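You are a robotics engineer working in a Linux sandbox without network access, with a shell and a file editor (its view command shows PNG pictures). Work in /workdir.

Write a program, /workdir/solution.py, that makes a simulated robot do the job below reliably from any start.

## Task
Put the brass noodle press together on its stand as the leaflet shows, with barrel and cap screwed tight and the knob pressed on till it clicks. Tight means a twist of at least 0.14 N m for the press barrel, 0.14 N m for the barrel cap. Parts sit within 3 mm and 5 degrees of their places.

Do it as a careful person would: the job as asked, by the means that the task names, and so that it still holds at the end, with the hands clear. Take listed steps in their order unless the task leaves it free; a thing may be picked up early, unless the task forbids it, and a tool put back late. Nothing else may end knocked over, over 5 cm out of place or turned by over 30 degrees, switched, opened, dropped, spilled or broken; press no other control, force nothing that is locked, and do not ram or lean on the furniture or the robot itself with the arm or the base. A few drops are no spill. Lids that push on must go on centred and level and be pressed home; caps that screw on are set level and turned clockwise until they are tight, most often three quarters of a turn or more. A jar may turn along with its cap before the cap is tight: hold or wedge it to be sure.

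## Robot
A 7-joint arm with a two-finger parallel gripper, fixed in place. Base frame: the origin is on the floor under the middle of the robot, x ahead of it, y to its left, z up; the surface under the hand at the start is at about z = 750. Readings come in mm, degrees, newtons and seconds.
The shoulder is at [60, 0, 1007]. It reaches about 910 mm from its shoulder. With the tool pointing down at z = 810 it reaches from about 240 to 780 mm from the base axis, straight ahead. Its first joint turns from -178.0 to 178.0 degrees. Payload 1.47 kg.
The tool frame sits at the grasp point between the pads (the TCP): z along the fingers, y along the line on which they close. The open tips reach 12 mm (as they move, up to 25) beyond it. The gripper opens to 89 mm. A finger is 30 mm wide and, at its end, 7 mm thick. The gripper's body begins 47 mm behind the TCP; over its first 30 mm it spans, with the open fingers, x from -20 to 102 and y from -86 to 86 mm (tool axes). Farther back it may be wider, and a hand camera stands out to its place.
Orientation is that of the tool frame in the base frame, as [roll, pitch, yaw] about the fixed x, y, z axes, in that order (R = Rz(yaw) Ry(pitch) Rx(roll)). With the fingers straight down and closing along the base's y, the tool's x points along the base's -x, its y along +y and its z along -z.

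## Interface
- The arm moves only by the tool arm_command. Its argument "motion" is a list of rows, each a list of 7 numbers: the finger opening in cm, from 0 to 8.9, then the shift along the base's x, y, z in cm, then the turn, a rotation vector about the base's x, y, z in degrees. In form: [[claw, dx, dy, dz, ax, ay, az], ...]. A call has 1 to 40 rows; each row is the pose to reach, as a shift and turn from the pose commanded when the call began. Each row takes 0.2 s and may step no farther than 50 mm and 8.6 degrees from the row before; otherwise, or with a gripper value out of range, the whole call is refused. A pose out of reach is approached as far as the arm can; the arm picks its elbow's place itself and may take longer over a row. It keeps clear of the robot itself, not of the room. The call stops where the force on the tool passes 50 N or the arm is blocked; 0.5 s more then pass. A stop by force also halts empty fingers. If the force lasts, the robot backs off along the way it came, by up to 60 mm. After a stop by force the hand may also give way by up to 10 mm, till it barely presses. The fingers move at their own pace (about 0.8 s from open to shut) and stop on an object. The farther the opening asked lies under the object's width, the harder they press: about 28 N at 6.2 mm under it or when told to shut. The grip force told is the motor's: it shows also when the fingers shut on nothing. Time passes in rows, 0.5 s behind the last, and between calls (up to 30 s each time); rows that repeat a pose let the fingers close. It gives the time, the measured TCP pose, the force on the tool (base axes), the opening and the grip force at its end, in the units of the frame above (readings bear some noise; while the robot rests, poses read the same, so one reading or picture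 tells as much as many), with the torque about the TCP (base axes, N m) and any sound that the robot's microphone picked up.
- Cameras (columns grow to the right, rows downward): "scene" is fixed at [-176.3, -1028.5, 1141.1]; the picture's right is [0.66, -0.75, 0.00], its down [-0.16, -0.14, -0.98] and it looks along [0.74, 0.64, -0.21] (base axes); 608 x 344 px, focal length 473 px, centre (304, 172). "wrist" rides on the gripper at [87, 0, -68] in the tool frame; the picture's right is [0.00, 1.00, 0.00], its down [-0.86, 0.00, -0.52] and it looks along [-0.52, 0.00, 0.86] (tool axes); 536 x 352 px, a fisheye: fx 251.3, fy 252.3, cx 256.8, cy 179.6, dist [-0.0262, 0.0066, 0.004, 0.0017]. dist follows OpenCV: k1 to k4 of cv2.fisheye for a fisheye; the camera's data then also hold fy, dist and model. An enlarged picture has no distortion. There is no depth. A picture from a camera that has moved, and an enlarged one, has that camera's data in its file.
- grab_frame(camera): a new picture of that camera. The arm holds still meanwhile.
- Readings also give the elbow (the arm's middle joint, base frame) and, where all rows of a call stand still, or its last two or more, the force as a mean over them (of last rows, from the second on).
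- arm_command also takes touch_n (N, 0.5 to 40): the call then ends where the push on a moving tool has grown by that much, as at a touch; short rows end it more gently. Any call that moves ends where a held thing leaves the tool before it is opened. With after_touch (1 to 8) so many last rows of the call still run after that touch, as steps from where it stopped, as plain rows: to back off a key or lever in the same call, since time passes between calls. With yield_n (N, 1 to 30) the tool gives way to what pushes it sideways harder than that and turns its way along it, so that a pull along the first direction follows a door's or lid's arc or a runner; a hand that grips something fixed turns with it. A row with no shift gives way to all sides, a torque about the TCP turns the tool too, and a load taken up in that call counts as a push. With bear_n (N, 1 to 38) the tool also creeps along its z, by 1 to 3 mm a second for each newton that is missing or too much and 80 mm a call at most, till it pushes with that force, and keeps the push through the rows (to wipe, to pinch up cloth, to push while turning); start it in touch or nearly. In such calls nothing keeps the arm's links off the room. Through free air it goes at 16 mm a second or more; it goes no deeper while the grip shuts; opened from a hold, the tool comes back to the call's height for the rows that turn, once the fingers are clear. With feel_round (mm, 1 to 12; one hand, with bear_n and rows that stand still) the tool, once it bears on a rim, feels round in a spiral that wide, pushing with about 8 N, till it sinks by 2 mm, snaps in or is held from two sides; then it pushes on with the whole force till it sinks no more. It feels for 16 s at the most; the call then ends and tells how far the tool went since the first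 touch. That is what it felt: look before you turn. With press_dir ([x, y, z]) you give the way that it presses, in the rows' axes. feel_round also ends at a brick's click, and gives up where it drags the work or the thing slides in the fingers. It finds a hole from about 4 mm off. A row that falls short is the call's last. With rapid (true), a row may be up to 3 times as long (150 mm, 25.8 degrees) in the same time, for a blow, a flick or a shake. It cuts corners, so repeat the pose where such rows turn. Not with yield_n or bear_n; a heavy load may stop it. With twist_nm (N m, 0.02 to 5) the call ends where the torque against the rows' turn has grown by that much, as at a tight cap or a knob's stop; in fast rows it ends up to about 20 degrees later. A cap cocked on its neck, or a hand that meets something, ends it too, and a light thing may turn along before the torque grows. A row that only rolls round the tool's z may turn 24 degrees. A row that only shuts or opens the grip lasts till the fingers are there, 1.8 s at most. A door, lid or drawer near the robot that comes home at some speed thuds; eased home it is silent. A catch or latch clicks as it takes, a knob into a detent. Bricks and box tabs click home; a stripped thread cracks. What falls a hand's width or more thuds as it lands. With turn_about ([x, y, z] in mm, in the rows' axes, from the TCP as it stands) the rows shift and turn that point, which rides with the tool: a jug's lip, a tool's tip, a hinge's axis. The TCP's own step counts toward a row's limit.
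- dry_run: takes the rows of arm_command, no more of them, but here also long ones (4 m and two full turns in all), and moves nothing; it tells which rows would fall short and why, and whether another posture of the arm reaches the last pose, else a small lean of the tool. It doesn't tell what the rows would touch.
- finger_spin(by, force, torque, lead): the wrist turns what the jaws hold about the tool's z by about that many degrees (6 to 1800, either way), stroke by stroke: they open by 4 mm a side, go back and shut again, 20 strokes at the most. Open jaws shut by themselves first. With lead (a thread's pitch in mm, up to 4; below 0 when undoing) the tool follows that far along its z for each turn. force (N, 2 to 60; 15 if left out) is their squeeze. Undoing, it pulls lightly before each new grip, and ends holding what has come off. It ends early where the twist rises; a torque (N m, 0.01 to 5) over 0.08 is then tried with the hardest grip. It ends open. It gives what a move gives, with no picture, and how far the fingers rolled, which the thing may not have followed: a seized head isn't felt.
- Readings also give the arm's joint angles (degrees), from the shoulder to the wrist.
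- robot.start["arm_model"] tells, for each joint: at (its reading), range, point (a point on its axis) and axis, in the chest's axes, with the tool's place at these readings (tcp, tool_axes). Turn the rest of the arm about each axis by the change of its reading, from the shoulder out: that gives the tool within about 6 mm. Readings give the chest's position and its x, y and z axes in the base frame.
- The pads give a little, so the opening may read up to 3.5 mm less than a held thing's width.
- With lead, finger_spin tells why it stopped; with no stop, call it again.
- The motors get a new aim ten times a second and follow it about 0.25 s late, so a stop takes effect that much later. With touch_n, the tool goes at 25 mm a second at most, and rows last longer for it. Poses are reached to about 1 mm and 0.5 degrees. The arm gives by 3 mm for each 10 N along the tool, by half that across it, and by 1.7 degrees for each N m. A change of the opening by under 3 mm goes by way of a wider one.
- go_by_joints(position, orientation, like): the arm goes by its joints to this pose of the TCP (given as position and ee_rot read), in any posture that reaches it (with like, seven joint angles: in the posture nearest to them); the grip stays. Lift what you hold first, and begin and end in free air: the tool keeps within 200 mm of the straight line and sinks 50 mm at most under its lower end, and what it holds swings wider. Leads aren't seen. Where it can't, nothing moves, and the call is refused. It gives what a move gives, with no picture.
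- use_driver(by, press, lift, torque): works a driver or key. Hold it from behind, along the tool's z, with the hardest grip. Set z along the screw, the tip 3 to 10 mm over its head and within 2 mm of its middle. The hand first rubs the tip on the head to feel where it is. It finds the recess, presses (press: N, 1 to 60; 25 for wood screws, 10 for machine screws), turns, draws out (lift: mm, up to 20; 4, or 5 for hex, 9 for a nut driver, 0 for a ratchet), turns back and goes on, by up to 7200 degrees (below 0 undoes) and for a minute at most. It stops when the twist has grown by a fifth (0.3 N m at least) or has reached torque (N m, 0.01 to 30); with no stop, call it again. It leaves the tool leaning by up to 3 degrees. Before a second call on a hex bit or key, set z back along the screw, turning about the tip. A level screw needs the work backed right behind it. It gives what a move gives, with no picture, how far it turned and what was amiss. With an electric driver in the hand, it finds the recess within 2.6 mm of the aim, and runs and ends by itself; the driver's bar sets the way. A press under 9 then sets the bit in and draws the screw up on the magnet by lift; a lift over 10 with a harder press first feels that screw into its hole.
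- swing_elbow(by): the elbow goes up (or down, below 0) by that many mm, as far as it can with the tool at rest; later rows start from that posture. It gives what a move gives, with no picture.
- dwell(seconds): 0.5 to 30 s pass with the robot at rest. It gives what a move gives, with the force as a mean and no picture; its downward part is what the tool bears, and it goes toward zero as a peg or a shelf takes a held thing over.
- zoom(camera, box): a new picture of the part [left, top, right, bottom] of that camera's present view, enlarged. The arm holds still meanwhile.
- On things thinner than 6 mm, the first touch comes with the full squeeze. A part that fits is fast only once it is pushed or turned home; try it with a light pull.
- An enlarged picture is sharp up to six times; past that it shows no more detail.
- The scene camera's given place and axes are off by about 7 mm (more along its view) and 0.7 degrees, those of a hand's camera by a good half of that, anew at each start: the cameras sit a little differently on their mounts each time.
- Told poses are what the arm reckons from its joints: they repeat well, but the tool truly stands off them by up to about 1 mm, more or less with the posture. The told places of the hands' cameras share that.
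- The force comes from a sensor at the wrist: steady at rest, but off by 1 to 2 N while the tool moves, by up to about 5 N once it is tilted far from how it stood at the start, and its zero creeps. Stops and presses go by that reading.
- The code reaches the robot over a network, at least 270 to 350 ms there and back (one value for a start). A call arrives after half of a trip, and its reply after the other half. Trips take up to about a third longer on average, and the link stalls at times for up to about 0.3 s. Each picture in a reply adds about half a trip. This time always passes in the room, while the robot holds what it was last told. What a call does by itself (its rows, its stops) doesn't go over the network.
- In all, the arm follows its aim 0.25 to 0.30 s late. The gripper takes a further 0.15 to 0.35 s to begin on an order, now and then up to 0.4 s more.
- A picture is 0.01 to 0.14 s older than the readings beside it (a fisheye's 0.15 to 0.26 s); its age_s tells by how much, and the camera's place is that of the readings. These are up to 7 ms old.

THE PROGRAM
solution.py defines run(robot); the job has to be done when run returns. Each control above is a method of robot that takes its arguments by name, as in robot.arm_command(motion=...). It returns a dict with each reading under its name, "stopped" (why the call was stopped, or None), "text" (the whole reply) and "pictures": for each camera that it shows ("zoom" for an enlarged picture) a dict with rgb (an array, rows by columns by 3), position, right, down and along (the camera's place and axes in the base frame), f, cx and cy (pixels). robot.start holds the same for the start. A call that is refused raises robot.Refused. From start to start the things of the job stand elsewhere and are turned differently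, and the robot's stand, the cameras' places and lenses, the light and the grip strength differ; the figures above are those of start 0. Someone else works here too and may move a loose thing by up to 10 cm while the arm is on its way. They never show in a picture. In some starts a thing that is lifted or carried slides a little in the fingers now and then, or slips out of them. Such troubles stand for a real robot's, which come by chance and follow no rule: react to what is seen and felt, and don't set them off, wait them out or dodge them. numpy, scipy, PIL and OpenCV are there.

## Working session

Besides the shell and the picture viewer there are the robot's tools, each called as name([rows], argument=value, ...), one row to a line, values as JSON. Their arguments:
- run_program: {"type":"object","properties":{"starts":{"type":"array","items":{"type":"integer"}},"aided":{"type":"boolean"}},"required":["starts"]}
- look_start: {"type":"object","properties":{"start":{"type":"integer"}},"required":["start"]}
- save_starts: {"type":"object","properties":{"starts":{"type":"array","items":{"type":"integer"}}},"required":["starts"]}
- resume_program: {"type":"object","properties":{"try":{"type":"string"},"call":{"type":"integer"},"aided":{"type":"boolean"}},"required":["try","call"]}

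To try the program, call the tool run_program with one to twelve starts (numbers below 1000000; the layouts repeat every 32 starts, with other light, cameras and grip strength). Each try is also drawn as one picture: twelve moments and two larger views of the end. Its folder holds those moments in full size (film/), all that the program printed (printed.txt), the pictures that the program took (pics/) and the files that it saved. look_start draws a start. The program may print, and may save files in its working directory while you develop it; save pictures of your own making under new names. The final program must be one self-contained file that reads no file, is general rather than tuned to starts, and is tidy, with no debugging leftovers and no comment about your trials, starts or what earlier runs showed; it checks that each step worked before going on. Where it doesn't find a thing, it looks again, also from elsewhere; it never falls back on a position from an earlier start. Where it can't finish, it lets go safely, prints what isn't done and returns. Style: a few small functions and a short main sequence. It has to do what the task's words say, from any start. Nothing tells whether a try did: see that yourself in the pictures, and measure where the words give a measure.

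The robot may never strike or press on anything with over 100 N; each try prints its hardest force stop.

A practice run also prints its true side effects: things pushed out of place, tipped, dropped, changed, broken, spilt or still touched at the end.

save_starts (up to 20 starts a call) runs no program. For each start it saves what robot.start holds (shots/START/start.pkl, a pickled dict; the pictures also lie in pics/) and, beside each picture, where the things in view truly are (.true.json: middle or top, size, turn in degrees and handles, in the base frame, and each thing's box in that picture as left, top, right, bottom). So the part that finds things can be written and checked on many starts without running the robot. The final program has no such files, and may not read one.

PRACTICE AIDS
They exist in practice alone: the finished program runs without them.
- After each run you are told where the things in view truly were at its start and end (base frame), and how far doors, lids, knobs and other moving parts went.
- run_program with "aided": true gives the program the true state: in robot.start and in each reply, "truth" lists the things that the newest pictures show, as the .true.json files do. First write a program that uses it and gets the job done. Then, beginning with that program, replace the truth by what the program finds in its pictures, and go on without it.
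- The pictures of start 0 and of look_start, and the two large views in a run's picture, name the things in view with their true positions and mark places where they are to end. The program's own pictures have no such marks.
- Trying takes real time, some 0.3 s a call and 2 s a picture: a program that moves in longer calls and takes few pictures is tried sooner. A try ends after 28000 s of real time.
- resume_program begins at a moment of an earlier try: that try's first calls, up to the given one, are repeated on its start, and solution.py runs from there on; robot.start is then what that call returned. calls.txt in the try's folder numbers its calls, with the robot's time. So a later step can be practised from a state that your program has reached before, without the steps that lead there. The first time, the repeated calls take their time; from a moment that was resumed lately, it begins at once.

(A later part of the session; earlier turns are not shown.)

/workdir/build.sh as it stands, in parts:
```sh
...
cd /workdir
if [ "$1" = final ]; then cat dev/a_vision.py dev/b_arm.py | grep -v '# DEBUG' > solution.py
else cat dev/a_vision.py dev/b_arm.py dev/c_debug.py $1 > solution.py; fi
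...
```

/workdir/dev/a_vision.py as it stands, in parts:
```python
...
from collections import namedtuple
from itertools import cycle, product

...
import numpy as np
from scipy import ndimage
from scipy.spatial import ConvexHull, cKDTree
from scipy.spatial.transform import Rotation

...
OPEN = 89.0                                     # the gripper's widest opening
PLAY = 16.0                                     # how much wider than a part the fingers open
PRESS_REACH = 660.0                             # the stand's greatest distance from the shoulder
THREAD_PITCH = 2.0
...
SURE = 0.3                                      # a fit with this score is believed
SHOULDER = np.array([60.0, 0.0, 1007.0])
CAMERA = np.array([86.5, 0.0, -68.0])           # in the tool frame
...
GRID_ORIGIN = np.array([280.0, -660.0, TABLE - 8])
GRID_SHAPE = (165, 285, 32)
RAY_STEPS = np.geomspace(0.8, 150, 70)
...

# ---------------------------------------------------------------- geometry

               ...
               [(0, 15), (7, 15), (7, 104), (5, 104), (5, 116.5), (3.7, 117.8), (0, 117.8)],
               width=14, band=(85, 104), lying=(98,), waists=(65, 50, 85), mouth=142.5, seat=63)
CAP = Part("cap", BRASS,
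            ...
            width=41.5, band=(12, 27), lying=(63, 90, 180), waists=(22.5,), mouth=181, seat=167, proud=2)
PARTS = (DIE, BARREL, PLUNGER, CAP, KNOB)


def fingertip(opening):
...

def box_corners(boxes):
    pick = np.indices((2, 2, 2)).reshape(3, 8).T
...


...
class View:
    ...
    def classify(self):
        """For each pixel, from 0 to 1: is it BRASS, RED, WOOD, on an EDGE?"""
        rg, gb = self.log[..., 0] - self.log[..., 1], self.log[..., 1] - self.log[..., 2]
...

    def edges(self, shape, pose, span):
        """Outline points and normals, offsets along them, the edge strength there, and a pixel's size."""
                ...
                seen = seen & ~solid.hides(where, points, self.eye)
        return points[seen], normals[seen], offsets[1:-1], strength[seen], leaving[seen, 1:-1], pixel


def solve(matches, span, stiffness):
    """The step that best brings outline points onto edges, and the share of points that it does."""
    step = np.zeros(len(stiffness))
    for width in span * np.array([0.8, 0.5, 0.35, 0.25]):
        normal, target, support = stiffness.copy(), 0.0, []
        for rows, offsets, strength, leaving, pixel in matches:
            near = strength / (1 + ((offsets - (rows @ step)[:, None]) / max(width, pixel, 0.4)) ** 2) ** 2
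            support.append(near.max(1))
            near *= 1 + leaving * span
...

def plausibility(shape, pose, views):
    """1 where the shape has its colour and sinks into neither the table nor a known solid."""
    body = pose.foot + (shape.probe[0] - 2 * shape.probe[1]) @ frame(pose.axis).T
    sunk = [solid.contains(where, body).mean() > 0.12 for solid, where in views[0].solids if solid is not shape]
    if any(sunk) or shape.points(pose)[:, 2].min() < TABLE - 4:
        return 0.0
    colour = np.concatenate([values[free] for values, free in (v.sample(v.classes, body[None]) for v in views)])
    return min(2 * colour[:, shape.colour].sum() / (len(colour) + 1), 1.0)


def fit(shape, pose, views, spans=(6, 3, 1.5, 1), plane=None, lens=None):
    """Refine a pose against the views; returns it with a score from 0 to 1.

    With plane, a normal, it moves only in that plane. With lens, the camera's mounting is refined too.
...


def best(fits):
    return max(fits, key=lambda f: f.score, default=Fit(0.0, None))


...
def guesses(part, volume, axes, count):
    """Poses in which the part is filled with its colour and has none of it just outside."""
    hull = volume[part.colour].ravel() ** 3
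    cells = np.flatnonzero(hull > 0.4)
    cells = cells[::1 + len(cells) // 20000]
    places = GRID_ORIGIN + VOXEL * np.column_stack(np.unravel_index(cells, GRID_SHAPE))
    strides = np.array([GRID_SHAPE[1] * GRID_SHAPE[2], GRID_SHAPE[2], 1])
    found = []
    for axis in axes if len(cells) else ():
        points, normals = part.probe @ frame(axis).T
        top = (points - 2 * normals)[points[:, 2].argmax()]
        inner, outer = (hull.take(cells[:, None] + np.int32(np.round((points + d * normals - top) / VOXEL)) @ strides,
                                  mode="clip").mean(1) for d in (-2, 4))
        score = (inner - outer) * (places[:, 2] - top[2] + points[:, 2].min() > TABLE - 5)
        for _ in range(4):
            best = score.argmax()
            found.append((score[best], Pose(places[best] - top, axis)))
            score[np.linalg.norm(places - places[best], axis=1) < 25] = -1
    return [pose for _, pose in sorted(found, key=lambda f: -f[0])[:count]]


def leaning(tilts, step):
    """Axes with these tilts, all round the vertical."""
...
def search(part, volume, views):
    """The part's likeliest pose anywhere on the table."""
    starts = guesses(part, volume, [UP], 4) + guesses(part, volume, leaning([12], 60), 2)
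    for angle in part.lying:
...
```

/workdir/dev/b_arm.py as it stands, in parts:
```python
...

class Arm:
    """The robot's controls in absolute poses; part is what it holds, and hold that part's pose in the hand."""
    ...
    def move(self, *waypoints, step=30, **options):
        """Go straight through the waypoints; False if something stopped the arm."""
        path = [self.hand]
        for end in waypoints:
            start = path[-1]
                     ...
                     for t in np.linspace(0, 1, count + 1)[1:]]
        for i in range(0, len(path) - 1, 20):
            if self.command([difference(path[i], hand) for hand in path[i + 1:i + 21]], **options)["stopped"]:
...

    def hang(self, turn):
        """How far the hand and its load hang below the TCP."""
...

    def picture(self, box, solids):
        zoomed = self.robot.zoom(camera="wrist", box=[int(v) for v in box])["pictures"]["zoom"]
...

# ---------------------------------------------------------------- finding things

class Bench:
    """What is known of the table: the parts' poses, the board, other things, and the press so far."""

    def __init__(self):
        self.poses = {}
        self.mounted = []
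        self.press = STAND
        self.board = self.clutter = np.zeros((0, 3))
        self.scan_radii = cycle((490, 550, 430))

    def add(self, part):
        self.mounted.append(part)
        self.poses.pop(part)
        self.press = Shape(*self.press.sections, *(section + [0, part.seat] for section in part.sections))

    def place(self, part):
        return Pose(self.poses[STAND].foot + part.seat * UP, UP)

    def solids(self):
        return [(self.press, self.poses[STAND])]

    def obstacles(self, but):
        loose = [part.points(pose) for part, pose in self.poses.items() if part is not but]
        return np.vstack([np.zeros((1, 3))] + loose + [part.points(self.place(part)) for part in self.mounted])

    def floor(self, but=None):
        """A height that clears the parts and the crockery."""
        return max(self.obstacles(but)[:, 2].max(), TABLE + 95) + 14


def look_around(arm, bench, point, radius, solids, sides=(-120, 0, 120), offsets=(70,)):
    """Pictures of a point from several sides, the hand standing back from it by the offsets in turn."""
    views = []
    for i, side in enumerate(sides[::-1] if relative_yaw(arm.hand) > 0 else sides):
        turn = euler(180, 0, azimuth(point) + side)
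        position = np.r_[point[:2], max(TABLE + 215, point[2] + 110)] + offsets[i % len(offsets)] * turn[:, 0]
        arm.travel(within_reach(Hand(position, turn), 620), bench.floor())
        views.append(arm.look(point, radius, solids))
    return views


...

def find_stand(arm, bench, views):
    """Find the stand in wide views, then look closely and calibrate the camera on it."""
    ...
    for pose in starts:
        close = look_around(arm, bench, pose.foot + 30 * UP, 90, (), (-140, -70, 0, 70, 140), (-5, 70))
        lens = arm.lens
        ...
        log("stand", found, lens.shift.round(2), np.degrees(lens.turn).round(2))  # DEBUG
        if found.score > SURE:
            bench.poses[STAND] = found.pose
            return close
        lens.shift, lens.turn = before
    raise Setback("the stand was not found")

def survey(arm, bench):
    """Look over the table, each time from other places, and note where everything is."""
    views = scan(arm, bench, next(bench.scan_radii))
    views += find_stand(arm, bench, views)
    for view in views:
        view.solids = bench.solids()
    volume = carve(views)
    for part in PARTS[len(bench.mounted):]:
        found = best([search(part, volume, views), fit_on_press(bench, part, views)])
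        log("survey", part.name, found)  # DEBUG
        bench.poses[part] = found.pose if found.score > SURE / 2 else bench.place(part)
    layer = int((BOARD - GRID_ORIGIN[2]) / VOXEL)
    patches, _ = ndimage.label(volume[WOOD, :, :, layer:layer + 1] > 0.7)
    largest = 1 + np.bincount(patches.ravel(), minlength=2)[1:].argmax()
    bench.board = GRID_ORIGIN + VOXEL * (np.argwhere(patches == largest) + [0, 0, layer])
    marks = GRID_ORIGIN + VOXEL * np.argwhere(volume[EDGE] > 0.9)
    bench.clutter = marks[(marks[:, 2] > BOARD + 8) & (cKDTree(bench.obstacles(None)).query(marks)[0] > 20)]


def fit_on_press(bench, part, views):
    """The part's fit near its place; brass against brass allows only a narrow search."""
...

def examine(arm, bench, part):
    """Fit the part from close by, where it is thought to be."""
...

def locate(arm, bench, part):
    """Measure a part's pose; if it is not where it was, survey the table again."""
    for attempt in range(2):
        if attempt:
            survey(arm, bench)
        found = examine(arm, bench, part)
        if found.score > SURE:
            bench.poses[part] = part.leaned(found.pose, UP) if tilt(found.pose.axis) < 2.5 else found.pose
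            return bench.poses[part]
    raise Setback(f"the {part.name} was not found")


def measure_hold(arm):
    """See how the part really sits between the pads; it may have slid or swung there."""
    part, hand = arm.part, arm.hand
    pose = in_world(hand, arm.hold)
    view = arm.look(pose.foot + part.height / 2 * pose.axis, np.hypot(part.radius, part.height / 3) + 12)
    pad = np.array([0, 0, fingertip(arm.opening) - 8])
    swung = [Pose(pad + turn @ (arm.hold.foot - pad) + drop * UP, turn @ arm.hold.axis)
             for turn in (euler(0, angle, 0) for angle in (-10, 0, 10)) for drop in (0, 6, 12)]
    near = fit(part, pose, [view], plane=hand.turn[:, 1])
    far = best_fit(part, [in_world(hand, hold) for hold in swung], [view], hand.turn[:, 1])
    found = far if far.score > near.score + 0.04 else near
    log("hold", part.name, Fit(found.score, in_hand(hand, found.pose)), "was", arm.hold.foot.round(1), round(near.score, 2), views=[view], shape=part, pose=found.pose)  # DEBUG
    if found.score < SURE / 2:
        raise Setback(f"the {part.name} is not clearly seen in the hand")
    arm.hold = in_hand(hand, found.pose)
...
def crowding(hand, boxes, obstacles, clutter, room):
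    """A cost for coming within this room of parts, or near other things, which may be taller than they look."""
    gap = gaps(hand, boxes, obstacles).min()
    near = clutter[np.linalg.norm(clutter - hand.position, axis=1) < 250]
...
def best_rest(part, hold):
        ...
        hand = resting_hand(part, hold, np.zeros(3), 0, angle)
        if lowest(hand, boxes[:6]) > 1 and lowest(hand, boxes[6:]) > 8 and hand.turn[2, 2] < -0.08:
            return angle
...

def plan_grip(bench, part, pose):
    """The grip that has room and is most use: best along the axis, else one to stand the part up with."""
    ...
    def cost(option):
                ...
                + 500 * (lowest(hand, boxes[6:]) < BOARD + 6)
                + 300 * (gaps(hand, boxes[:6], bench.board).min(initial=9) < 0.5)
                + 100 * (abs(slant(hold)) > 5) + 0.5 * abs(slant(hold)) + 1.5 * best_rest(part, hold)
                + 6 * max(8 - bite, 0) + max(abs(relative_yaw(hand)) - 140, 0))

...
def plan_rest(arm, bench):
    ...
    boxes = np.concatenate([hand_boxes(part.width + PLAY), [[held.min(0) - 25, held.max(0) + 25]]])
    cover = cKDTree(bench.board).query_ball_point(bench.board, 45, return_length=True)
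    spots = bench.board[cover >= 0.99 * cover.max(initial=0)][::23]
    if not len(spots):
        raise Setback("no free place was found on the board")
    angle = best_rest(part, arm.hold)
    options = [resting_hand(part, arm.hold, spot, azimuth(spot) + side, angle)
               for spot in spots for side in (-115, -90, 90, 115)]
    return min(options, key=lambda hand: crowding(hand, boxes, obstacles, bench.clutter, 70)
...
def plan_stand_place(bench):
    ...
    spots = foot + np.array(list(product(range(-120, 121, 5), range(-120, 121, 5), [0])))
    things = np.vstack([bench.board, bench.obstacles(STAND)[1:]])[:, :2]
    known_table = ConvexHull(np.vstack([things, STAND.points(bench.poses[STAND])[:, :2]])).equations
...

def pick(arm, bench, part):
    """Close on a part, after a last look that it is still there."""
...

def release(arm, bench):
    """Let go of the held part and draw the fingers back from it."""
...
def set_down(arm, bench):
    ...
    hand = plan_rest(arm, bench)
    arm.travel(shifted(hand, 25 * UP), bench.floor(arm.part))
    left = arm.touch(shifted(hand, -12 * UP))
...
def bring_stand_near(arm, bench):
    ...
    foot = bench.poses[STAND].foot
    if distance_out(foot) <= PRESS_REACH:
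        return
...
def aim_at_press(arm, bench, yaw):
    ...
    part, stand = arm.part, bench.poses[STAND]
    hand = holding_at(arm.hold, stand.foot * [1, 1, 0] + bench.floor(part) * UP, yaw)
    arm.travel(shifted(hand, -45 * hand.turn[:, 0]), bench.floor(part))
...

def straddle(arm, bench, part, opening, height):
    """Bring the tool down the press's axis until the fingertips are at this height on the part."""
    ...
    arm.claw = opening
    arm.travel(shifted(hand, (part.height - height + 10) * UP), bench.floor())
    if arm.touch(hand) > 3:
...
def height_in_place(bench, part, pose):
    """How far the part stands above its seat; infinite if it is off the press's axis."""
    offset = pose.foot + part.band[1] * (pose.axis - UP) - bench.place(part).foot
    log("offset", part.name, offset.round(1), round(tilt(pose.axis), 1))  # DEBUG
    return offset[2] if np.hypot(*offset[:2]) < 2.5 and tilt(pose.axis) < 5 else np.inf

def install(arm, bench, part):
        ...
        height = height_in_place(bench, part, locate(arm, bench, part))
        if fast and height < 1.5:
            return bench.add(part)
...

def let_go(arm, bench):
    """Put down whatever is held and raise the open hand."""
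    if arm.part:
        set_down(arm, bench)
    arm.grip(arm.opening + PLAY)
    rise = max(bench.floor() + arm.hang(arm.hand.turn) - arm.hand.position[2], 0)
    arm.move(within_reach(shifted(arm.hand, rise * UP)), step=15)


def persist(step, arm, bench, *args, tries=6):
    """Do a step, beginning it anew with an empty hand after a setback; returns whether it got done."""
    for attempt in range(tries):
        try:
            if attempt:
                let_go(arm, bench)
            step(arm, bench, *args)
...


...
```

View /tmp/m.png

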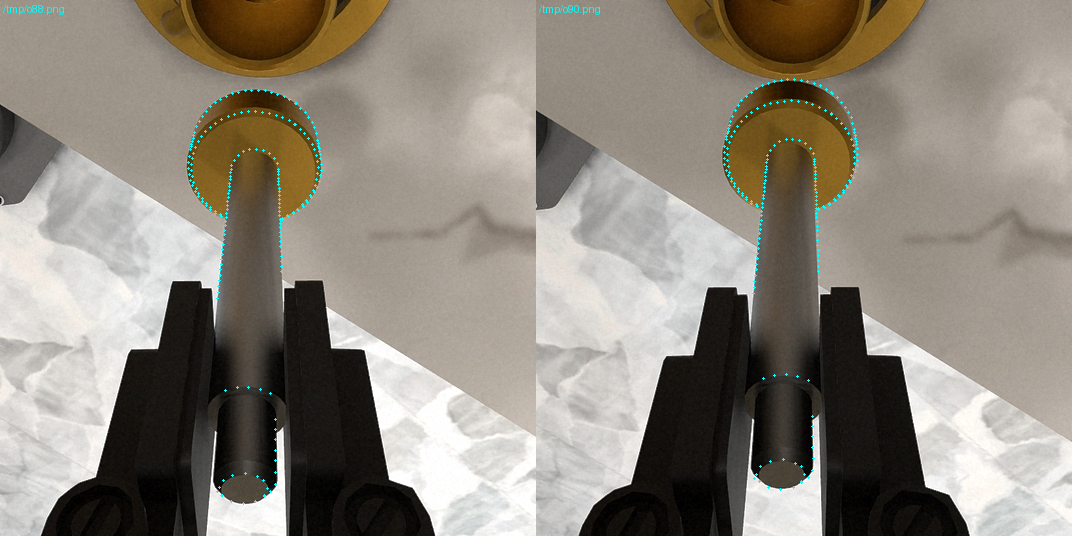

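```bash
cd /workdir && cp dev/a_vision.py /tmp/a_old.py && cp dev/b_arm.py /tmp/b_old.py && python3 - <<'EOF'
def sub(s,a,b):
    assert s.count(a)==1,(s.count(a),a); return s.replace(a,b)
def between(s,a,b,new):
    i=s.index(a); j=s.index(b,i) if b else len(s); return s[:i]+new+s[j:]
p='dev/a_vision.py'; s=open(p).read()
s=sub(s,'from scipy import ndimage\n','from scipy import ndimage\nfrom scipy.optimize import least_squares\n')
s=sub(s,'PLAY = 16.0 ','PLAY = 13.0 ')
s=sub(s,'GRID_SHAPE = (165, 285, 32)','GRID_SHAPE = (165, 300, 32)')
s=sub(s,'PARTS = (DIE, BARREL, PLUNGER, CAP, KNOB)\n','PARTS = (DIE, BARREL, PLUNGER, CAP, KNOB)\nHOLE_RINGS = (0, 5.5, 11, 16)                   # the radii on which the die\'s holes lie\n')
s=between(s,'def box_corners(boxes):','# ------','''def lattice(boxes, counts=(2, 2, 2)):
    """Points spread through each box; its corners unless more are asked for."""
    shares = np.array(list(product(*(np.linspace(0, 1, count) for count in counts))))
    return boxes[:, :1] + shares * (boxes[:, 1:] - boxes[:, :1])


def cells(points):
    """The grid's row and column under each point."""
    return tuple(np.clip(np.int32((points - GRID_ORIGIN) / VOXEL + 0.5), 0, np.subtract(GRID_SHAPE, 1)).T[:2])


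''')
s=sub(s,'''        return points[seen], normals[seen], offsets[1:-1], strength[seen], leaving[seen, 1:-1], pixel
''','''        return points[seen], normals[seen], offsets[1:-1], strength[seen], leaving[seen, 1:-1], pixel

    def holes(self, pose):
        """Rays from the camera to the small dark spots on the upper face of a die in this pose."""
        x, y = np.mgrid[-20:20:0.4, -20:20:0.4]
        face = pose.foot + np.dstack([x, y, np.full_like(x, DIE.height)]) @ frame(pose.axis).T
        shade = cv2.GaussianBlur(self.sample(self.log, face)[0][..., 0], (0, 0), 1.2)
        ring = np.uint8(abs(np.hypot(*np.mgrid[-5:6, -5:6]) - 4.7) < 0.6)
        spots, count = ndimage.label((cv2.erode(shade, ring) - shade > 0.06) & (np.hypot(x, y) < 20))
        return np.reshape([face[spots == i + 1].mean(0) - self.eye for i in range(count)], (-1, 3))
''')
s=between(s,'def plausibility(','def fit(','''def plausibility(shape, pose, views):
    """1 where the shape sinks into nothing and shows its colour, or in the die's case its holes."""
    body = pose.foot + (shape.probe[0] - 2 * shape.probe[1]) @ frame(pose.axis).T
    sunk = [solid.contains(where, body).mean() > 0.12 for solid, where in views[0].solids if solid is not shape]
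    if any(sunk) or shape.points(pose)[:, 2].min() < TABLE - 4:
        return 0.0
    if shape is DIE:
        return np.clip(max(len(view.holes(pose)) for view in views) / 12 - 0.6, 0, 1)
    colour = np.concatenate([values[free] for values, free in (v.sample(v.classes, body[None]) for v in views)])
    return min(2 * colour[:, shape.colour].sum() / (len(colour) + 1), 1.0)


''')
s=sub(s,'''def best(fits):''','''def fit_holes(pose, views):
    """The die's pose that puts the holes seen onto their rings; this is finer than its outline."""
    sights = [(view.eye, view.holes(pose)) for view in views]

    def moved(step):
        return Pose(pose.foot + step[:3], unit(pose.axis + np.r_[step[3:], 0] / DIE.radius))

    def misses(step):
        foot, axis = moved(step)
        top = foot + DIE.height * axis
        spots = np.vstack([eye - top + rays * ((top - eye) @ axis / (rays @ axis))[:, None] for eye, rays in sights])
        return abs(np.linalg.norm(spots, axis=1)[:, None] - HOLE_RINGS).min(1)

    return moved(least_squares(misses, np.zeros(5), loss="cauchy", f_scale=0.3).x)


def best(fits):''')
s=between(s,'''    hull = volume[part.colour].ravel() ** 3''','def leaning(','''    hull = volume[part.colour].ravel() ** 3
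    filled = np.flatnonzero(hull > 0.4)
    filled = filled[::1 + len(filled) // 20000]
    places = GRID_ORIGIN + VOXEL * np.column_stack(np.unravel_index(filled, GRID_SHAPE))
    strides = np.array([GRID_SHAPE[1] * GRID_SHAPE[2], GRID_SHAPE[2], 1])
    found = []
    for axis in axes if len(filled) else ():
        points, normals = part.probe @ frame(axis).T
        top = (points - 2 * normals)[points[:, 2].argmax()]
        shells = [np.int32(np.round((points + depth * normals - top) / VOXEL)) @ strides for depth in (-2, 4)]
        inner, outer = (hull.take(filled[:, None] + shell, mode="clip").mean(1) for shell in shells)
        score = (inner - outer) * (places[:, 2] - top[2] + points[:, 2].min() > TABLE - 5)
        for _ in range(4):
            i = score.argmax()
            found.append(Fit(score[i], Pose(places[i] - top, axis)))
            score[np.linalg.norm(places - places[i], axis=1) < 25] = -1
    return [f.pose for f in sorted(found, key=lambda f: -f.score)[:count]]


''')
s=sub(s,'guesses(part, volume, leaning([12], 60), 2)','guesses(part, volume, leaning([12, 28], 60), 4)')
open(p,'w').write(s)

p='dev/b_arm.py'; s=open(p).read()
s=s.replace('box_corners(','lattice(')
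s=sub(s,'''class Arm:''','''def subdivide(waypoints, step):
    """The straight way through the waypoints, in steps short enough for one row each."""
    path = waypoints[:1]
    for start, end in zip(waypoints, waypoints[1:]):
        shift, turn = difference(start, end)
        count = int(max(np.linalg.norm(shift) / step, np.linalg.norm(turn) / 8) + 0.97)
        path += [Hand(start.position + t * shift, Rotation.from_rotvec(t * turn, True).as_matrix() @ start.turn)
                 for t in np.linspace(0, 1, count + 1)[1:]]
    return path


class Arm:''')
s=between(s,'''        path = [self.hand]
        for end in waypoints:''','''        for i in range(0, len(path) - 1, 20):''','''        path = subdivide([self.hand, *waypoints], step)
''')
s=between(s,'    def hang(self, turn):','    def picture(self','')
s=between(s,'# ---------------------------------------------------------------- finding things','def find_stand(','''class Bench:
    """What is known of the table: the parts' poses, the press so far, the board and other things."""

    def __init__(self):
        self.poses = {}
        self.mounted = []
        self.press = STAND
        self.board = self.spots = self.clutter = np.zeros((0, 3))
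        self.failed_grips = []
        self.scans = cycle(SCANS)

    def add(self, part):
        self.mounted.append(part)
        self.poses.pop(part)
        self.press = Shape(*self.press.sections, *(section + [0, part.seat] for section in part.sections))

    def place(self, part):
        return Pose(self.poses[STAND].foot + part.seat * UP, UP)

    def on_press(self, part):
        return part in self.poses and np.linalg.norm(self.poses[part].foot - self.place(part).foot) < 15

    def solids(self):
        return [(self.press, self.poses[STAND])]

    def obstacles(self, but=None):
        loose = [part.points(pose) for part, pose in self.poses.items() if part is not but]
        return np.vstack([np.zeros((0, 3))] + loose + [part.points(self.place(part)) for part in self.mounted])

    def skyline(self):
        """The height of the tallest thing, wherever it may stand."""
        return self.obstacles()[:, 2].max(initial=BOARD + PLUNGER.height)

    def relief(self, but):
        """A map of how high things stand, each taken 20 mm wider than it is."""
        legs = STAND.points(self.poses[STAND]) * [1, 1, 0] + (TABLE + 47) * UP
        points = np.vstack([self.obstacles(but), self.clutter, legs])
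        heights = np.full(GRID_SHAPE[:2], BOARD + 8)
        np.maximum.at(heights, cells(points), points[:, 2])
        return ndimage.maximum_filter(heights, 11)

    def chart(self, volume):
        """Note the board, free spots well inside it, and whatever else stands up from the table."""
        layer = int((BOARD - GRID_ORIGIN[2]) / VOXEL)
        patches, _ = ndimage.label(volume[WOOD, :, :, layer:layer + 1] > 0.7)
        board = patches == 1 + np.bincount(patches.ravel(), minlength=2)[1:].argmax()
        inner = ndimage.distance_transform_edt(board) > 40 / VOXEL
        self.board, spots = (GRID_ORIGIN + VOXEL * (np.argwhere(area) + [0, 0, layer]) for area in (board, inner))
        self.spots = spots[::1 + len(spots) // 60]
        patches, _ = ndimage.label(volume[EDGE] > 0.9, np.ones((3, 3, 3)))
        marks = GRID_ORIGIN + VOXEL * np.argwhere((patches > 0) & (np.bincount(patches.ravel()) > 5)[patches])
        self.clutter = marks[(marks[:, 2] > BOARD + 8) & (cKDTree(self.obstacles()).query(marks)[0] > 12)]


def way(arm, via, goal):
    """Poses from here past a point to the goal: the tool points down between, and the wrist avoids its stop."""
    first, last = relative_yaw(arm.hand), relative_yaw(goal)
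    if abs(first) > 120 and first * arm.reply["joint angles"][6] > 0:
        first -= 360 * np.sign(first)
    stops = [*np.linspace(arm.hand.position, via, 3), *np.linspace(via, goal.position, 3)[1:]]
    between = [Hand(p, euler(180, 0, azimuth(p) + yaw)) for p, yaw in zip(stops, np.linspace(first, last, 5))]
    height = min(arm.hand.position[2], goal.position[2])
    return subdivide([within_reach(Hand(np.r_[p[:2], height], turn)) for p, turn in (arm.hand, *between, goal)], 28)


def travel(arm, bench, goal, hover=False):
    """Go to a pose, or hover over it. The empty hand keeps high; a part is carried low, round or over things."""
    body = np.vstack(lattice(hand_boxes(arm.part.width if arm.part else 30), (3, 3, 5)))
    relief, vias = np.full(GRID_SHAPE[:2], bench.skyline()), [(arm.hand.position + goal.position) / 2]
    if arm.part:
        body, relief = np.vstack([body, arm.part.points(arm.hold)]), bench.relief(arm.part)
        vias += list(bench.spots[::3])

    def rises(path):
        needed = [(relief[cells(points)] - points[:, 2]).max() for points in (p + body @ turn.T for p, turn in path)]
        return np.maximum(ndimage.maximum_filter1d(needed, 3) + CLEARANCE, 0)

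    path = min((way(arm, via, goal) for via in vias), key=lambda path: (rises(path) + 10).sum())
    path = [shifted(hand, rise * UP) for hand, rise in zip(path, rises(path))]
    if not arm.move(*map(within_reach, [*path, shifted(goal, hover * rises([goal]) * UP)])):
        raise Setback("the arm was stopped on its way")


# ---------------------------------------------------------------- finding things

def look_around(arm, bench, point, radius, solids, offsets, sides=(-120, 0, 120)):
    """Pictures of a point from several sides, the hand standing back from it by the offsets in turn."""
    views = []
    for side, offset in zip(sides[::-1] if relative_yaw(arm.hand) > 0 else sides, cycle(offsets)):
        turn = euler(180, 0, azimuth(point) + side)
        position = np.r_[point[:2], max(TABLE + 215, point[2] + 110)] + offset * turn[:, 0]
        travel(arm, bench, within_reach(Hand(position, turn), 620), hover=True)
        views.append(arm.look(point, radius, solids))
    return views


def scan(arm, bench, radius, angles):
    """Wide pictures of the whole work area."""
    views = []
    arm.claw = OPEN
    for angle in angles:
        for side in (125, 0, -125) if relative_yaw(arm.hand) > 0 else (-125, 0, 125):
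            out, pitch = (radius, 0) if side else (radius + 70, -12)
            position = SHOULDER * [1, 1, 0] + revolve(np.array([out, TABLE + 350]), np.radians(angle))
            travel(arm, bench, Hand(position, euler(180, pitch, angle + side)))
            views.append(arm.picture([127, 0, 387, 260], ()))
    return views


''')
s=sub(s,'90, (), (-140, -70, 0, 70, 140), (-5, 70))','90, (), (-5, 70), (-140, -70, 0, 70, 140))')
s=between(s,'def survey(arm, bench):','def fit_on_press(','''def survey(arm, bench):
    """Look over the table, each time from other places, and note where everything is."""
    loose = PARTS[len(bench.mounted):]
    placed = [part for part in loose if part is DIE or bench.on_press(part)]
    views = scan(arm, bench, *next(bench.scans))
    views += find_stand(arm, bench, views)
    for view in views:
        view.solids = bench.solids()
    volume = carve(views)
    for part in loose:
        found = best([search(part, volume, views)] + ([fit_on_press(bench, part, views)] if part in placed else []))
        log("survey", part.name, found)  # DEBUG
        bench.poses.pop(part, None)
        if found.score > SURE / 2:
            bench.poses[part] = found.pose
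    bench.chart(volume)


''')
s=between(s,'def examine(arm, bench, part):','def measure_hold(','''def locate(arm, bench, part):
    """Measure a part's pose from close by, where it is thought to be."""
    if part not in bench.poses:
        raise Setback(f"the {part.name} was not found")
    pose = bench.poses[part]
    middle = pose.foot + part.height / 2 * pose.axis
    offsets = [70 - 0.5 * (middle[2] - TABLE)]
    arm.claw = OPEN
    if bench.on_press(part):
        views = look_around(arm, bench, middle, 75, [(part, pose)], offsets)
        follow_stand(bench, views)
        for view in views:
            view.solids = bench.solids()
        found = fit_on_press(bench, part, views)
    else:
        views = look_around(arm, bench, middle, np.hypot(part.radius, part.height / 2) + 20, bench.solids(), offsets)
        found = refine(part, pose, views)
    log("locate", part.name, found, views=views, shape=part)  # DEBUG
    if found.score < SURE:
        raise Setback(f"the {part.name} is not where it was")
    pose = fit_holes(found.pose, views) if part is DIE else found.pose
    bench.poses[part] = part.leaned(pose, UP) if tilt(pose.axis) < 2.5 else pose
    return pose


''')
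s=sub(s,'''    if found.score > SURE:
        bench.poses[STAND] = found.pose
    return found.score > SURE
''','''    if found.score < SURE:
        raise Setback("the stand is not where it was")
    bench.poses[STAND] = found.pose
''')
s=sub(s,'''    found = far if far.score > near.score + 0.04 else near''','''    found = far if far.score > near.score + 0.03 + np.linalg.norm(far.pose.axis - pose.axis) / 2 else near''')
s=sub(s,'''    gap = gaps(hand, boxes, obstacles).min()''','''    gap = gaps(hand, boxes, obstacles).min(initial=room)''')
s=sub(s,'''if lowest(hand, boxes[:6]) > 1 and''','''if lowest(hand, boxes[:6]) > 0.5 and''')
s=sub(s,'''                + 300 * (gaps(hand, boxes[:6], bench.board).min(initial=9) < 0.5)
''','''                + 300 * (min(gaps(hand, boxes[:6], bench.board).min(initial=9), lowest(hand, boxes) - TABLE) < 0.5)
                + 150 * sum(likeness(hand, failed) for failed in bench.failed_grips)
''')
s=sub(s,'''def plan_grip(bench, part, pose):''','''def likeness(hand, other):
    """1 for the same grip, falling toward 0 as the two differ."""
    _, closing, pointing = abs(np.diag(hand.turn.T @ other.turn))
    return (closing * pointing ** 3) ** 4 * np.exp(-(np.linalg.norm(hand.position - other.position) / 25) ** 2)


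def plan_grip(bench, part, pose):''')
s=sub(s,'''max(abs(relative_yaw(hand)) - 140, 0))''','''max(abs(relative_yaw(hand)) - 140, 0) + abs(relative_yaw(hand) - 60) / 50)''')
s=between(s,'''    cover = cKDTree(bench.board)''','''        raise Setback("no free place''','''    if not len(bench.spots):
''')
s=sub(s,'for spot in spots for side in (-115','for spot in bench.spots for side in (-115')
s=sub(s,'bench.obstacles(STAND)[1:]','bench.obstacles(STAND)')
s=between(s,'def pick(arm, bench, part):','def release(','''def check_unmoved(arm, bench, part):
    """Take a last look that the part is still there."""
    pose = bench.poses[part]
    middle = pose.foot + part.height / 2 * pose.axis
    view = arm.look(middle, np.hypot(part.radius, part.height / 2) + 10, bench.solids())
    seen = fit(part, pose, [view], (3, 2, 1), plane=view.axes[2] if tilt(pose.axis) > 35 else pose.axis)
    log("last look", part.name, seen, views=[view], shape=part)  # DEBUG
    if seen.score < SURE / 1.5 or np.linalg.norm(seen.pose.foot - pose.foot) > 4:
        raise Setback(f"the {part.name} is not where it was")


def pick(arm, bench, part):
    """Close on a part; a grip counts as failed until it has worked."""
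    pose = bench.poses[part]
    hand = plan_grip(bench, part, pose)
    back = -hand.turn[:, 2]
    clear = shifted(hand, standoff(part, hand, pose) * back)
    bench.failed_grips.append(hand)
    arm.claw = part.width + PLAY
    travel(arm, bench, shifted(clear, 12 * back))
    check_unmoved(arm, bench, part)
    if arm.touch(hand) > 2.5:
        arm.move(clear, step=10)
        raise Setback(f"the fingers met something on their way to the {part.name}")
    arm.grip(0)
    if abs(arm.opening - part.width) > 4:
        raise Setback(f"the fingers did not close on the {part.name}")
    bench.failed_grips.pop()
    hold = in_hand(arm.hand, pose)
    arm.part, arm.hold = part, Pose(hold.foot * [1, 0, 1], unit(hold.axis * [1, 0, 1]))


''')
s=sub(s,'''    arm.travel(shifted(hand, 25 * UP), bench.floor(arm.part))''','''    travel(arm, bench, shifted(hand, 20 * UP))''')
s=sub(s,'''    if distance_out(foot) <= PRESS_REACH:''','''    if distance_out(foot) <= PRESS_REACH or BARREL in bench.mounted or bench.on_press(BARREL):''')
s=between(s,'''    hand = holding_at(arm.hold, stand.foot * [1, 1, 0] + bench.floor''','def straddle(','''    hand = holding_at(arm.hold, stand.foot + (part.mouth + CLEARANCE) * UP, yaw)
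    travel(arm, bench, shifted(hand, -45 * hand.turn[:, 0]), hover=True)
    view = arm.look(stand.foot + bench.press.height / 3 * UP, 90, [(part, in_world(arm.hand, arm.hold))])
    follow_stand(bench, [view])
    return bench.poses[STAND].foot


def lower_in(arm, goal):
    """Lower the held part toward the goal, feeling round where it catches; returns whether it got there."""
    caught = np.inf
    while True:
        proud = arm.touch(shifted(goal, -3 * UP)) - 3
        log("insert", arm.part.name, "proud", round(proud, 1))  # DEBUG
        if proud < arm.part.proud + 2 or proud > caught - 1.5:
            return proud < arm.part.proud + 2
        arm.stay(5, bear_n=4, feel_round=3, press_dir=[0, 0, -1])
        caught, goal = proud, Hand(np.r_[arm.hand.position[:2], goal.position[2]], goal.turn)


def insert(arm, bench):
    """Put the held part into its place on the press and let go."""
    part = arm.part
    yaw = working_yaw(bench, part)
    for _ in range(3):
        foot = aim_at_press(arm, bench, yaw)
        measure_hold(arm)
        bench.poses[part] = bench.place(part)
        above = holding_at(arm.hold, foot + (part.mouth + 7) * UP, yaw)
        rise = (above.position - arm.hand.position) * UP
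        arm.move(shifted(arm.hand, rise) if rise[2] > 0 else within_reach(shifted(above, -rise)), above, step=15)
        if lower_in(arm, holding_at(arm.hold, foot + part.seat * UP, yaw)):
            return release(arm, bench)
        arm.move(above, step=8)
    raise Setback(f"the {part.name} would not go in")


''')
s=sub(s,'''    arm.travel(shifted(hand, (part.height - height + 10) * UP), bench.floor())''','''    travel(arm, bench, shifted(hand, (part.height - height + 10) * UP))''')
s=between(s,'def let_go(arm, bench):',None,'''def let_go(arm, bench):
    """Put down whatever is held and raise the open hand."""
    if arm.part:
        set_down(arm, bench)
    arm.grip(arm.opening + PLAY)
    travel(arm, bench, shifted(arm.hand, 10 * UP), hover=True)


def persist(arm, bench, part):
    """Install a part, beginning anew with an empty hand and a survey after each setback."""
    for attempt in range(TRIES):
        try:
            if attempt or not bench.poses:
                let_go(arm, bench)
                survey(arm, bench)
            bring_stand_near(arm, bench)
            install(arm, bench, part)
            return True
        except (Setback, arm.robot.Refused) as setback:
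            print(f"Setback: {setback}.")
    return False


def run(robot):
    arm, bench = Arm(robot), Bench()
    if all(persist(arm, bench, part) for part in PARTS):
        print("The press is put together.")
    else:
        print(f"Not done: fitting the {', '.join(part.name for part in PARTS[len(bench.mounted):])}.")
    with suppress(Setback, robot.Refused):
        let_go(arm, bench)
''')
open(p,'w').write(s)
p='dev/a_vision.py'; s=open(p).read()
s=sub(s,'from itertools import','from contextlib import suppress\nfrom itertools import')
s=sub(s,'PRESS_REACH = 660.0 ','CLEARANCE = 12.0                                # how far the hand and its load pass over things\nPRESS_REACH = 660.0 ')
s=sub(s,'SHOULDER = np.array','TRIES = 10                                      # for each part\nSCANS = ((490, (15, -12, -38)), (520, (20, -8, -35)), (460, (38, 10, -18, -46)))    # radius and bearings\nSHOULDER = np.array')
s=sub(s,'mouth=142.5, seat=63)','mouth=142.5, seat=63, proud=8)')
open(p,'w').write(s)
EOF
grep -n "floor(\|arm.travel\|examine\|\.hang" dev/b_arm.py; ./build.sh
```

```text
1137 solution.py
```

```bash
cd /workdir && cat > dev/ed.py <<'EOF'
def sub(s,a,b):
    assert s.count(a)==1,(s.count(a),a); return s.replace(a,b)
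def between(s,a,b,new):
    i=s.index(a); j=s.index(b,i) if b else len(s); return s[:i]+new+s[j:]
A=open('/workdir/dev/a_vision.py').read(); B=open('/workdir/dev/b_arm.py').read()
def save(): open('/workdir/dev/a_vision.py','w').write(A); open('/workdir/dev/b_arm.py','w').write(B)
EOF
python3 - <<'EOF'
exec(open('/workdir/dev/ed.py').read())
B=sub(B,'''    return offset[2] if np.hypot(*offset[:2]) < 2.5 and tilt(pose.axis) < 5 else np.inf''','''    level = tilt(pose.axis) < (2.8 if part is DIE else 5)
    return offset[2] if level and np.hypot(*offset[:2]) < 2.8 else np.inf''')
B=sub(B,'if fast and height < 1.5:','if fast and height < 2.3:')
B=sub(B,"infinite if it is off the press's axis.","infinite if it is cocked or off the press's axis.")
save()
EOF
./build.sh
cat > /tmp/d.py <<'EOF'
exec(open('/workdir/dev/load.py').read())
import time
class Fake(Arm):
    def __init__(s): s.reply={'joint angles':[0]*7}; s.claw=s.opening=89; s.part=None
    def move(s,*w,**k): s.path=subdivide([s.hand,*w],30); s.hand=w[-1]; return True
ims=[]
for run in ['010_start1','010_start12','010_start4']:
    V=load(run,[14]+list(range(14)))[1:]; P=pickle.load(open(f'/workdir/runs/{run}/meta.pkl','rb'))
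    b=Bench(); t=time.time(); vol=carve(V)
    b.poses[STAND]=fit(STAND,Pose(np.r_[guesses(STAND,vol,[UP],1)[0].foot[:2],750],UP),V,(12,8,5,3,2,1),UP).pose
    for v in V: v.solids=b.solids()
    for part in PARTS:
        f=search(part,vol,V); b.poses[part]=f.pose; print(run,part.name,show(f))
    print('die on press',show(fit_on_press(b,DIE,V)))
    b.chart(vol); print('survey time',time.time()-t,len(b.spots),len(b.clutter))
    print(show(Fit(0,fit_holes(Pose(*P[14]['pose']),load(run,[14,15,16])))))
    im=cv2.applyColorMap(np.uint8(np.clip((b.relief(None)-750)*2,0,255)),cv2.COLORMAP_BONE); im[cells(b.spots)]=(0,255,0); im=cv2.resize(im,None,fx=2,fy=2,interpolation=cv2.INTER_NEAREST)
    for part in PARTS:
        a=Fake(); t=time.time(); a.hand=plan_grip(b,part,b.poses[part]); a.part=part; a.hold=in_hand(a.hand,b.poses[part]); t1=time.time()
        if abs(slant(a.hold))>8: travel(a,b,shifted(plan_rest(a,b),20*UP))
        else:
            h=holding_at(a.hold,b.poses[STAND].foot+(part.mouth+12)*UP,working_yaw(b,part)); travel(a,b,shifted(h,-45*h.turn[:,0]),True)
        z=[int(part.points(in_world(h,a.hold))[:,2].min()-750) for h in a.path]
        print(part.name,round(t1-t,1),round(time.time()-t1,1),z)
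        for h,zz in zip(a.path,z):
            c=(h.position-GRID_ORIGIN)/2; cv2.circle(im,(int(c[1]),int(c[0])),2,(255,0,0) if zz>45 else (255,255,0),-1)
        b.add(part)
    ims.append(im)
Image.fromarray(np.hstack(ims)).save('/tmp/o.png')
EOF
python3 /tmp/d.py
```

```text
1138 solution.pyTraceback (most recent call last):
  File "/tmp/d.py", line 8, in <module>
    V=load(run,[14]+list(range(14)))[1:]; P=pickle.load(open(f'/workdir/runs/{run}/meta.pkl','rb'))
      ~~~~^^^^^^^^^^^^^^^^^^^^^^^^^^
  File "<string>", line 13, in load
NameError: name 'box_corners' is not defined
```

View /tmp/o.png

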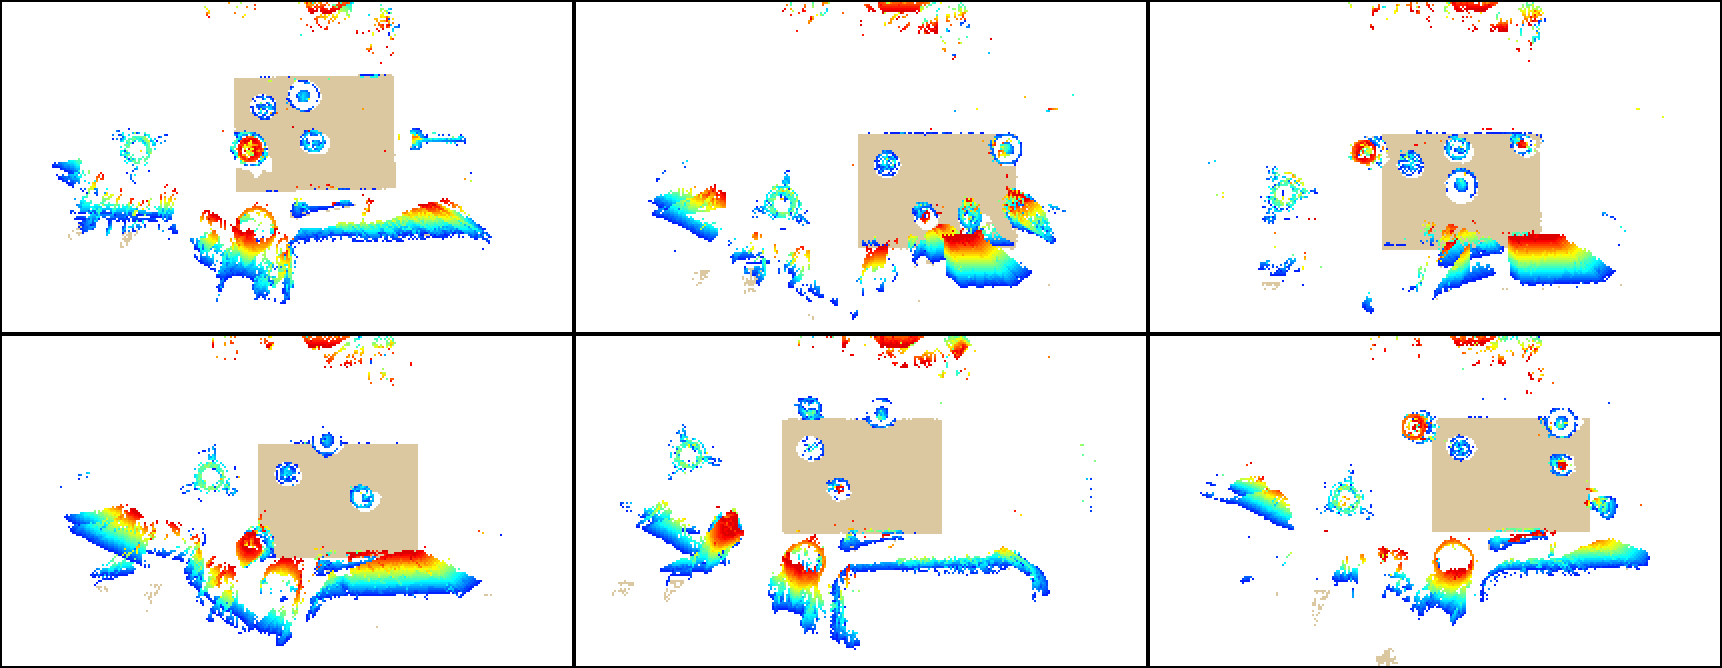

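```bash
cd /workdir && sed -i 's/box_corners/lattice/' dev/load.py && python3 /tmp/d.py
```

```text
010_start1 die 0.64 [ 488.1 -138.   767.6] tilt 2.2 to -91
010_start1 barrel 0.57 [ 572.8 -165.9  758.9] tilt 0.1 to -126
010_start1 plunger 0.49 [553.  158.1 770.2] tilt 94.0 to 91
010_start1 cap 0.59 [466.2 -58.6 759. ] tilt 0.7 to 78
010_start1 knob 0.47 [557.7 -37.7 757.5] tilt 3.0 to -147
die on press 0.00 [ 573.3 -391.2  805.3] tilt 1.1 to 82
survey time 12.327152729034424 58 8661
0.00 [ 488.  -138.2  765.9] tilt 0.4 to -154
die 0.1 0.0 [16, 38, 60, 81, 82, 81, 68, 64, 63, 45, 58, 59, 72, 72, 72, 72, 72]
barrel 0.3 0.0 [8, 38, 68, 98, 127, 128, 128, 128, 127, 106, 85, 63, 58, 75, 75, 75, 75, 75, 75]
plunger 0.5 0.7 [0, 29, 58, 88, 117, 117, 117, 107, 108, 107, 107, 87, 76, 73, 74, 74, 67, 49, 31, 31, 32, 31, 32, 32, 31, 32, 31, 27, 27, 28, 28, 37, 36, 34, 33, 31, 30, 28, 27, 28, 30, 31, 28]
cap 0.1 0.0 [8, 32, 55, 56, 67, 78, 78, 78, 78, 78, 63, 63, 63, 55, 80, 105, 125, 145, 166, 187, 192, 192, 192, 192]
knob 0.2 0.0 [6, 27, 28, 27, 27, 28, 28, 41, 55, 55, 55, 69, 83, 97, 97, 97, 97, 83, 69, 58, 46, 73, 100, 123, 146, 163, 180, 180, 180, 180, 193]
010_start12 die 0.55 [501.9 -39.5 767.6] tilt 3.2 to 62
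010_start12 barrel 0.47 [ 460.  -120.6  756.2] tilt 7.8 to -90
010_start12 plunger 0.55 [536.7 162.2 760.8] tilt 0.2 to 56
010_start12 cap 0.50 [452.8 160.7 759.8] tilt 5.3 to 122
010_start12 knob 0.41 [618.6 234.7 759.5] tilt 70.4 to 80
die on press 0.00 [ 603.5 -270.3  806.4] tilt 2.8 to -26
survey time 12.277839183807373 60 6790
0.00 [502.  -39.5 766.3] tilt 0.2 to -18
die 0.1 0.0 [16, 38, 59, 60, 59, 59, 58, 50, 45, 45, 37, 48, 58, 59, 72, 86, 87, 87, 87, 87]
barrel 0.2 0.0 [2, 27, 52, 77, 102, 128, 131, 128, 128, 128, 104, 80, 88, 88, 88, 88]
plunger 0.3 0.0 [10, 37, 63, 64, 64, 63, 45, 28, 28, 28, 28, 28, 27, 28, 28, 43, 59, 59, 82, 106, 130, 154, 154, 154, 154, 154]
cap 0.1 0.0 [7, 29, 51, 74, 76, 76, 76, 76, 64, 52, 40, 28, 28, 45, 45, 45, 31, 31, 55, 79, 79, 101, 123, 145, 167, 189, 192, 192, 192, 192]
knob 0.2 0.7 [-3, 25, 54, 83, 112, 112, 109, 107, 127, 127, 127, 127, 121, 94, 67, 67, 63, 48, 32, 28, 27, 28, 29, 29, 30, 27]
010_start4 die 0.51 [553.5 -90.4 766.8] tilt 1.7 to -100
010_start4 barrel 0.35 [ 701.  -155.6  752.8] tilt 8.3 to -87
010_start4 plunger 0.46 [ 685.1 -275.6  750.3] tilt 0.2 to -90
010_start4 cap 0.52 [488.9 -12.3 757. ] tilt 14.0 to 180
010_start4 knob 0.40 [613.4  61.6 761.7] tilt 36.6 to -171
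die on press 0.00 [ 559.  -245.1  805.5] tilt 3.6 to 23
survey time 12.939027309417725 58 9606
0.00 [553.5 -90.1 766.2] tilt 0.3 to -133
die 0.1 0.0 [16, 38, 60, 60, 59, 59, 72, 83, 83, 83, 83, 83]
barrel 0.4 0.0 [-1, 24, 50, 76, 102, 128, 129, 129, 127, 127, 127, 127, 127, 124, 104, 84, 84, 84, 84, 83, 83]
plunger 0.4 0.1 [0, 24, 48, 73, 97, 121, 122, 121, 127, 127, 127, 128, 127, 128, 127, 123, 119, 96, 73, 50, 27, 27, 27, 27, 27, 43, 59, 59, 60, 59, 59, 83, 107, 130, 154, 154, 154, 154, 154]
cap 0.2 0.0 [0, 26, 52, 54, 55, 52, 57, 60, 60, 60, 82, 105, 127, 149, 171, 192, 192, 192, 192, 192]
knob 0.3 0.1 [4, 33, 61, 60, 60, 59, 60, 61, 60, 59, 59, 59, 59, 59, 47, 47, 29, 27, 29, 29, 29, 33, 33, 47, 59, 59, 59, 82, 104, 125, 145, 164, 178, 191, 192, 192, 192, 192, 179, 191]
```

```bash
cd /workdir && python3 - <<'EOF'
exec(open('/workdir/dev/ed.py').read())
A=between(A,'''        """For each pixel, from 0 to 1: is it BRASS''','    def edges(','''        """For each pixel, from 0 to 1: is it BRASS, RED, WOOD, on the EDGE of something that is not brass?"""
        rg, gb = self.log[..., 0] - self.log[..., 1], self.log[..., 1] - self.log[..., 2]
        brass = np.clip((gb - rg - 0.2) / 0.2, 0, 1)
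        contrast = cv2.morphologyEx(self.log.mean(2), cv2.MORPH_GRADIENT, np.ones((3, 3)))
        return np.clip(np.dstack([brass,
                                  (rg - 0.5 * gb - 0.11) / 0.08,
                                  (abs(gb - 0.3) < 0.16) & (abs(rg - 0.6 * gb) < 0.06),
                                  (contrast - 0.05) / 0.05 * (cv2.dilate(brass, np.ones((7, 7))) < 0.5)]), 0, 1)

''')
B=sub(B,'query(marks)[0] > 12)]','query(marks)[0] > 20)]')
save()
EOF
python3 /tmp/d.py | grep -v "tilt"
```

```text
survey time 13.576668739318848 58 8457
die 0.1 0.0 [16, 43, 69, 70, 68, 68, 51, 33, 33, 39, 58, 59, 72, 72, 72, 72, 72]
barrel 0.3 0.0 [8, 27, 28, 28, 28, 42, 57, 58, 58, 75, 75, 75, 75, 75, 75]
plunger 0.5 0.7 [0, 24, 48, 73, 73, 73, 73, 67, 68, 65, 53, 39, 37, 28, 28, 28, 28, 27, 28, 29, 29, 29, 28, 28, 28, 27, 27, 28, 28, 32, 31, 30, 28, 27, 28, 29, 30, 31, 28]
cap 0.1 0.0 [8, 27, 28, 32, 32, 32, 30, 28, 27, 27, 27, 41, 55, 80, 105, 125, 145, 166, 187, 192, 192, 192, 192]
knob 0.2 0.0 [6, 27, 28, 27, 27, 28, 28, 28, 27, 28, 27, 28, 28, 27, 27, 28, 28, 52, 76, 100, 123, 146, 163, 180, 180, 180, 180, 193]
survey time 13.293564081192017 60 6618
die 0.1 0.0 [16, 27, 29, 27, 28, 45, 45, 45, 37, 39, 49, 59, 68, 72, 72, 72, 72, 72]
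barrel 0.2 0.0 [2, 28, 31, 28, 43, 59, 59, 65, 75, 75, 75, 75]
plunger 0.3 0.0 [10, 28, 28, 28, 28, 28, 27, 28, 28, 27, 27, 28, 28, 27, 43, 58, 72, 99, 127, 154, 154, 154, 154]
cap 0.1 0.0 [7, 27, 30, 28, 28, 28, 32, 32, 32, 32, 29, 29, 28, 28, 42, 56, 80, 105, 129, 154, 173, 192, 192, 192, 192]
knob 0.2 0.7 [-3, 25, 54, 83, 112, 112, 109, 107, 127, 127, 127, 127, 127, 118, 91, 63, 47, 32, 28, 28, 27, 28, 29, 29, 30, 27]
survey time 13.282670974731445 58 9162
die 0.1 0.0 [16, 28, 39, 58, 58, 72, 72, 72, 72, 72, 72]
barrel 0.4 0.0 [-1, 24, 49, 75, 101, 126, 128, 129, 127, 124, 102, 80, 58, 75, 75, 75, 75, 75, 75, 75, 75, 75]
plunger 0.3 0.0 [0, 24, 49, 74, 99, 123, 123, 123, 103, 81, 58, 58, 58, 43, 27, 28, 27, 27, 27, 27, 27, 27, 28, 27, 27, 27, 28, 43, 59, 58, 82, 106, 130, 154, 154, 154, 154, 154]
cap 0.1 0.0 [0, 28, 30, 32, 32, 32, 32, 28, 28, 28, 43, 59, 59, 82, 106, 130, 154, 173, 192, 192, 192, 192, 192]
knob 0.2 0.1 [4, 29, 28, 28, 27, 28, 29, 28, 27, 28, 27, 28, 27, 27, 28, 27, 28, 27, 28, 27, 27, 28, 27, 27, 27, 28, 28, 28, 52, 75, 99, 116, 133, 149, 164, 178, 192, 192, 192, 189, 179, 191]
```

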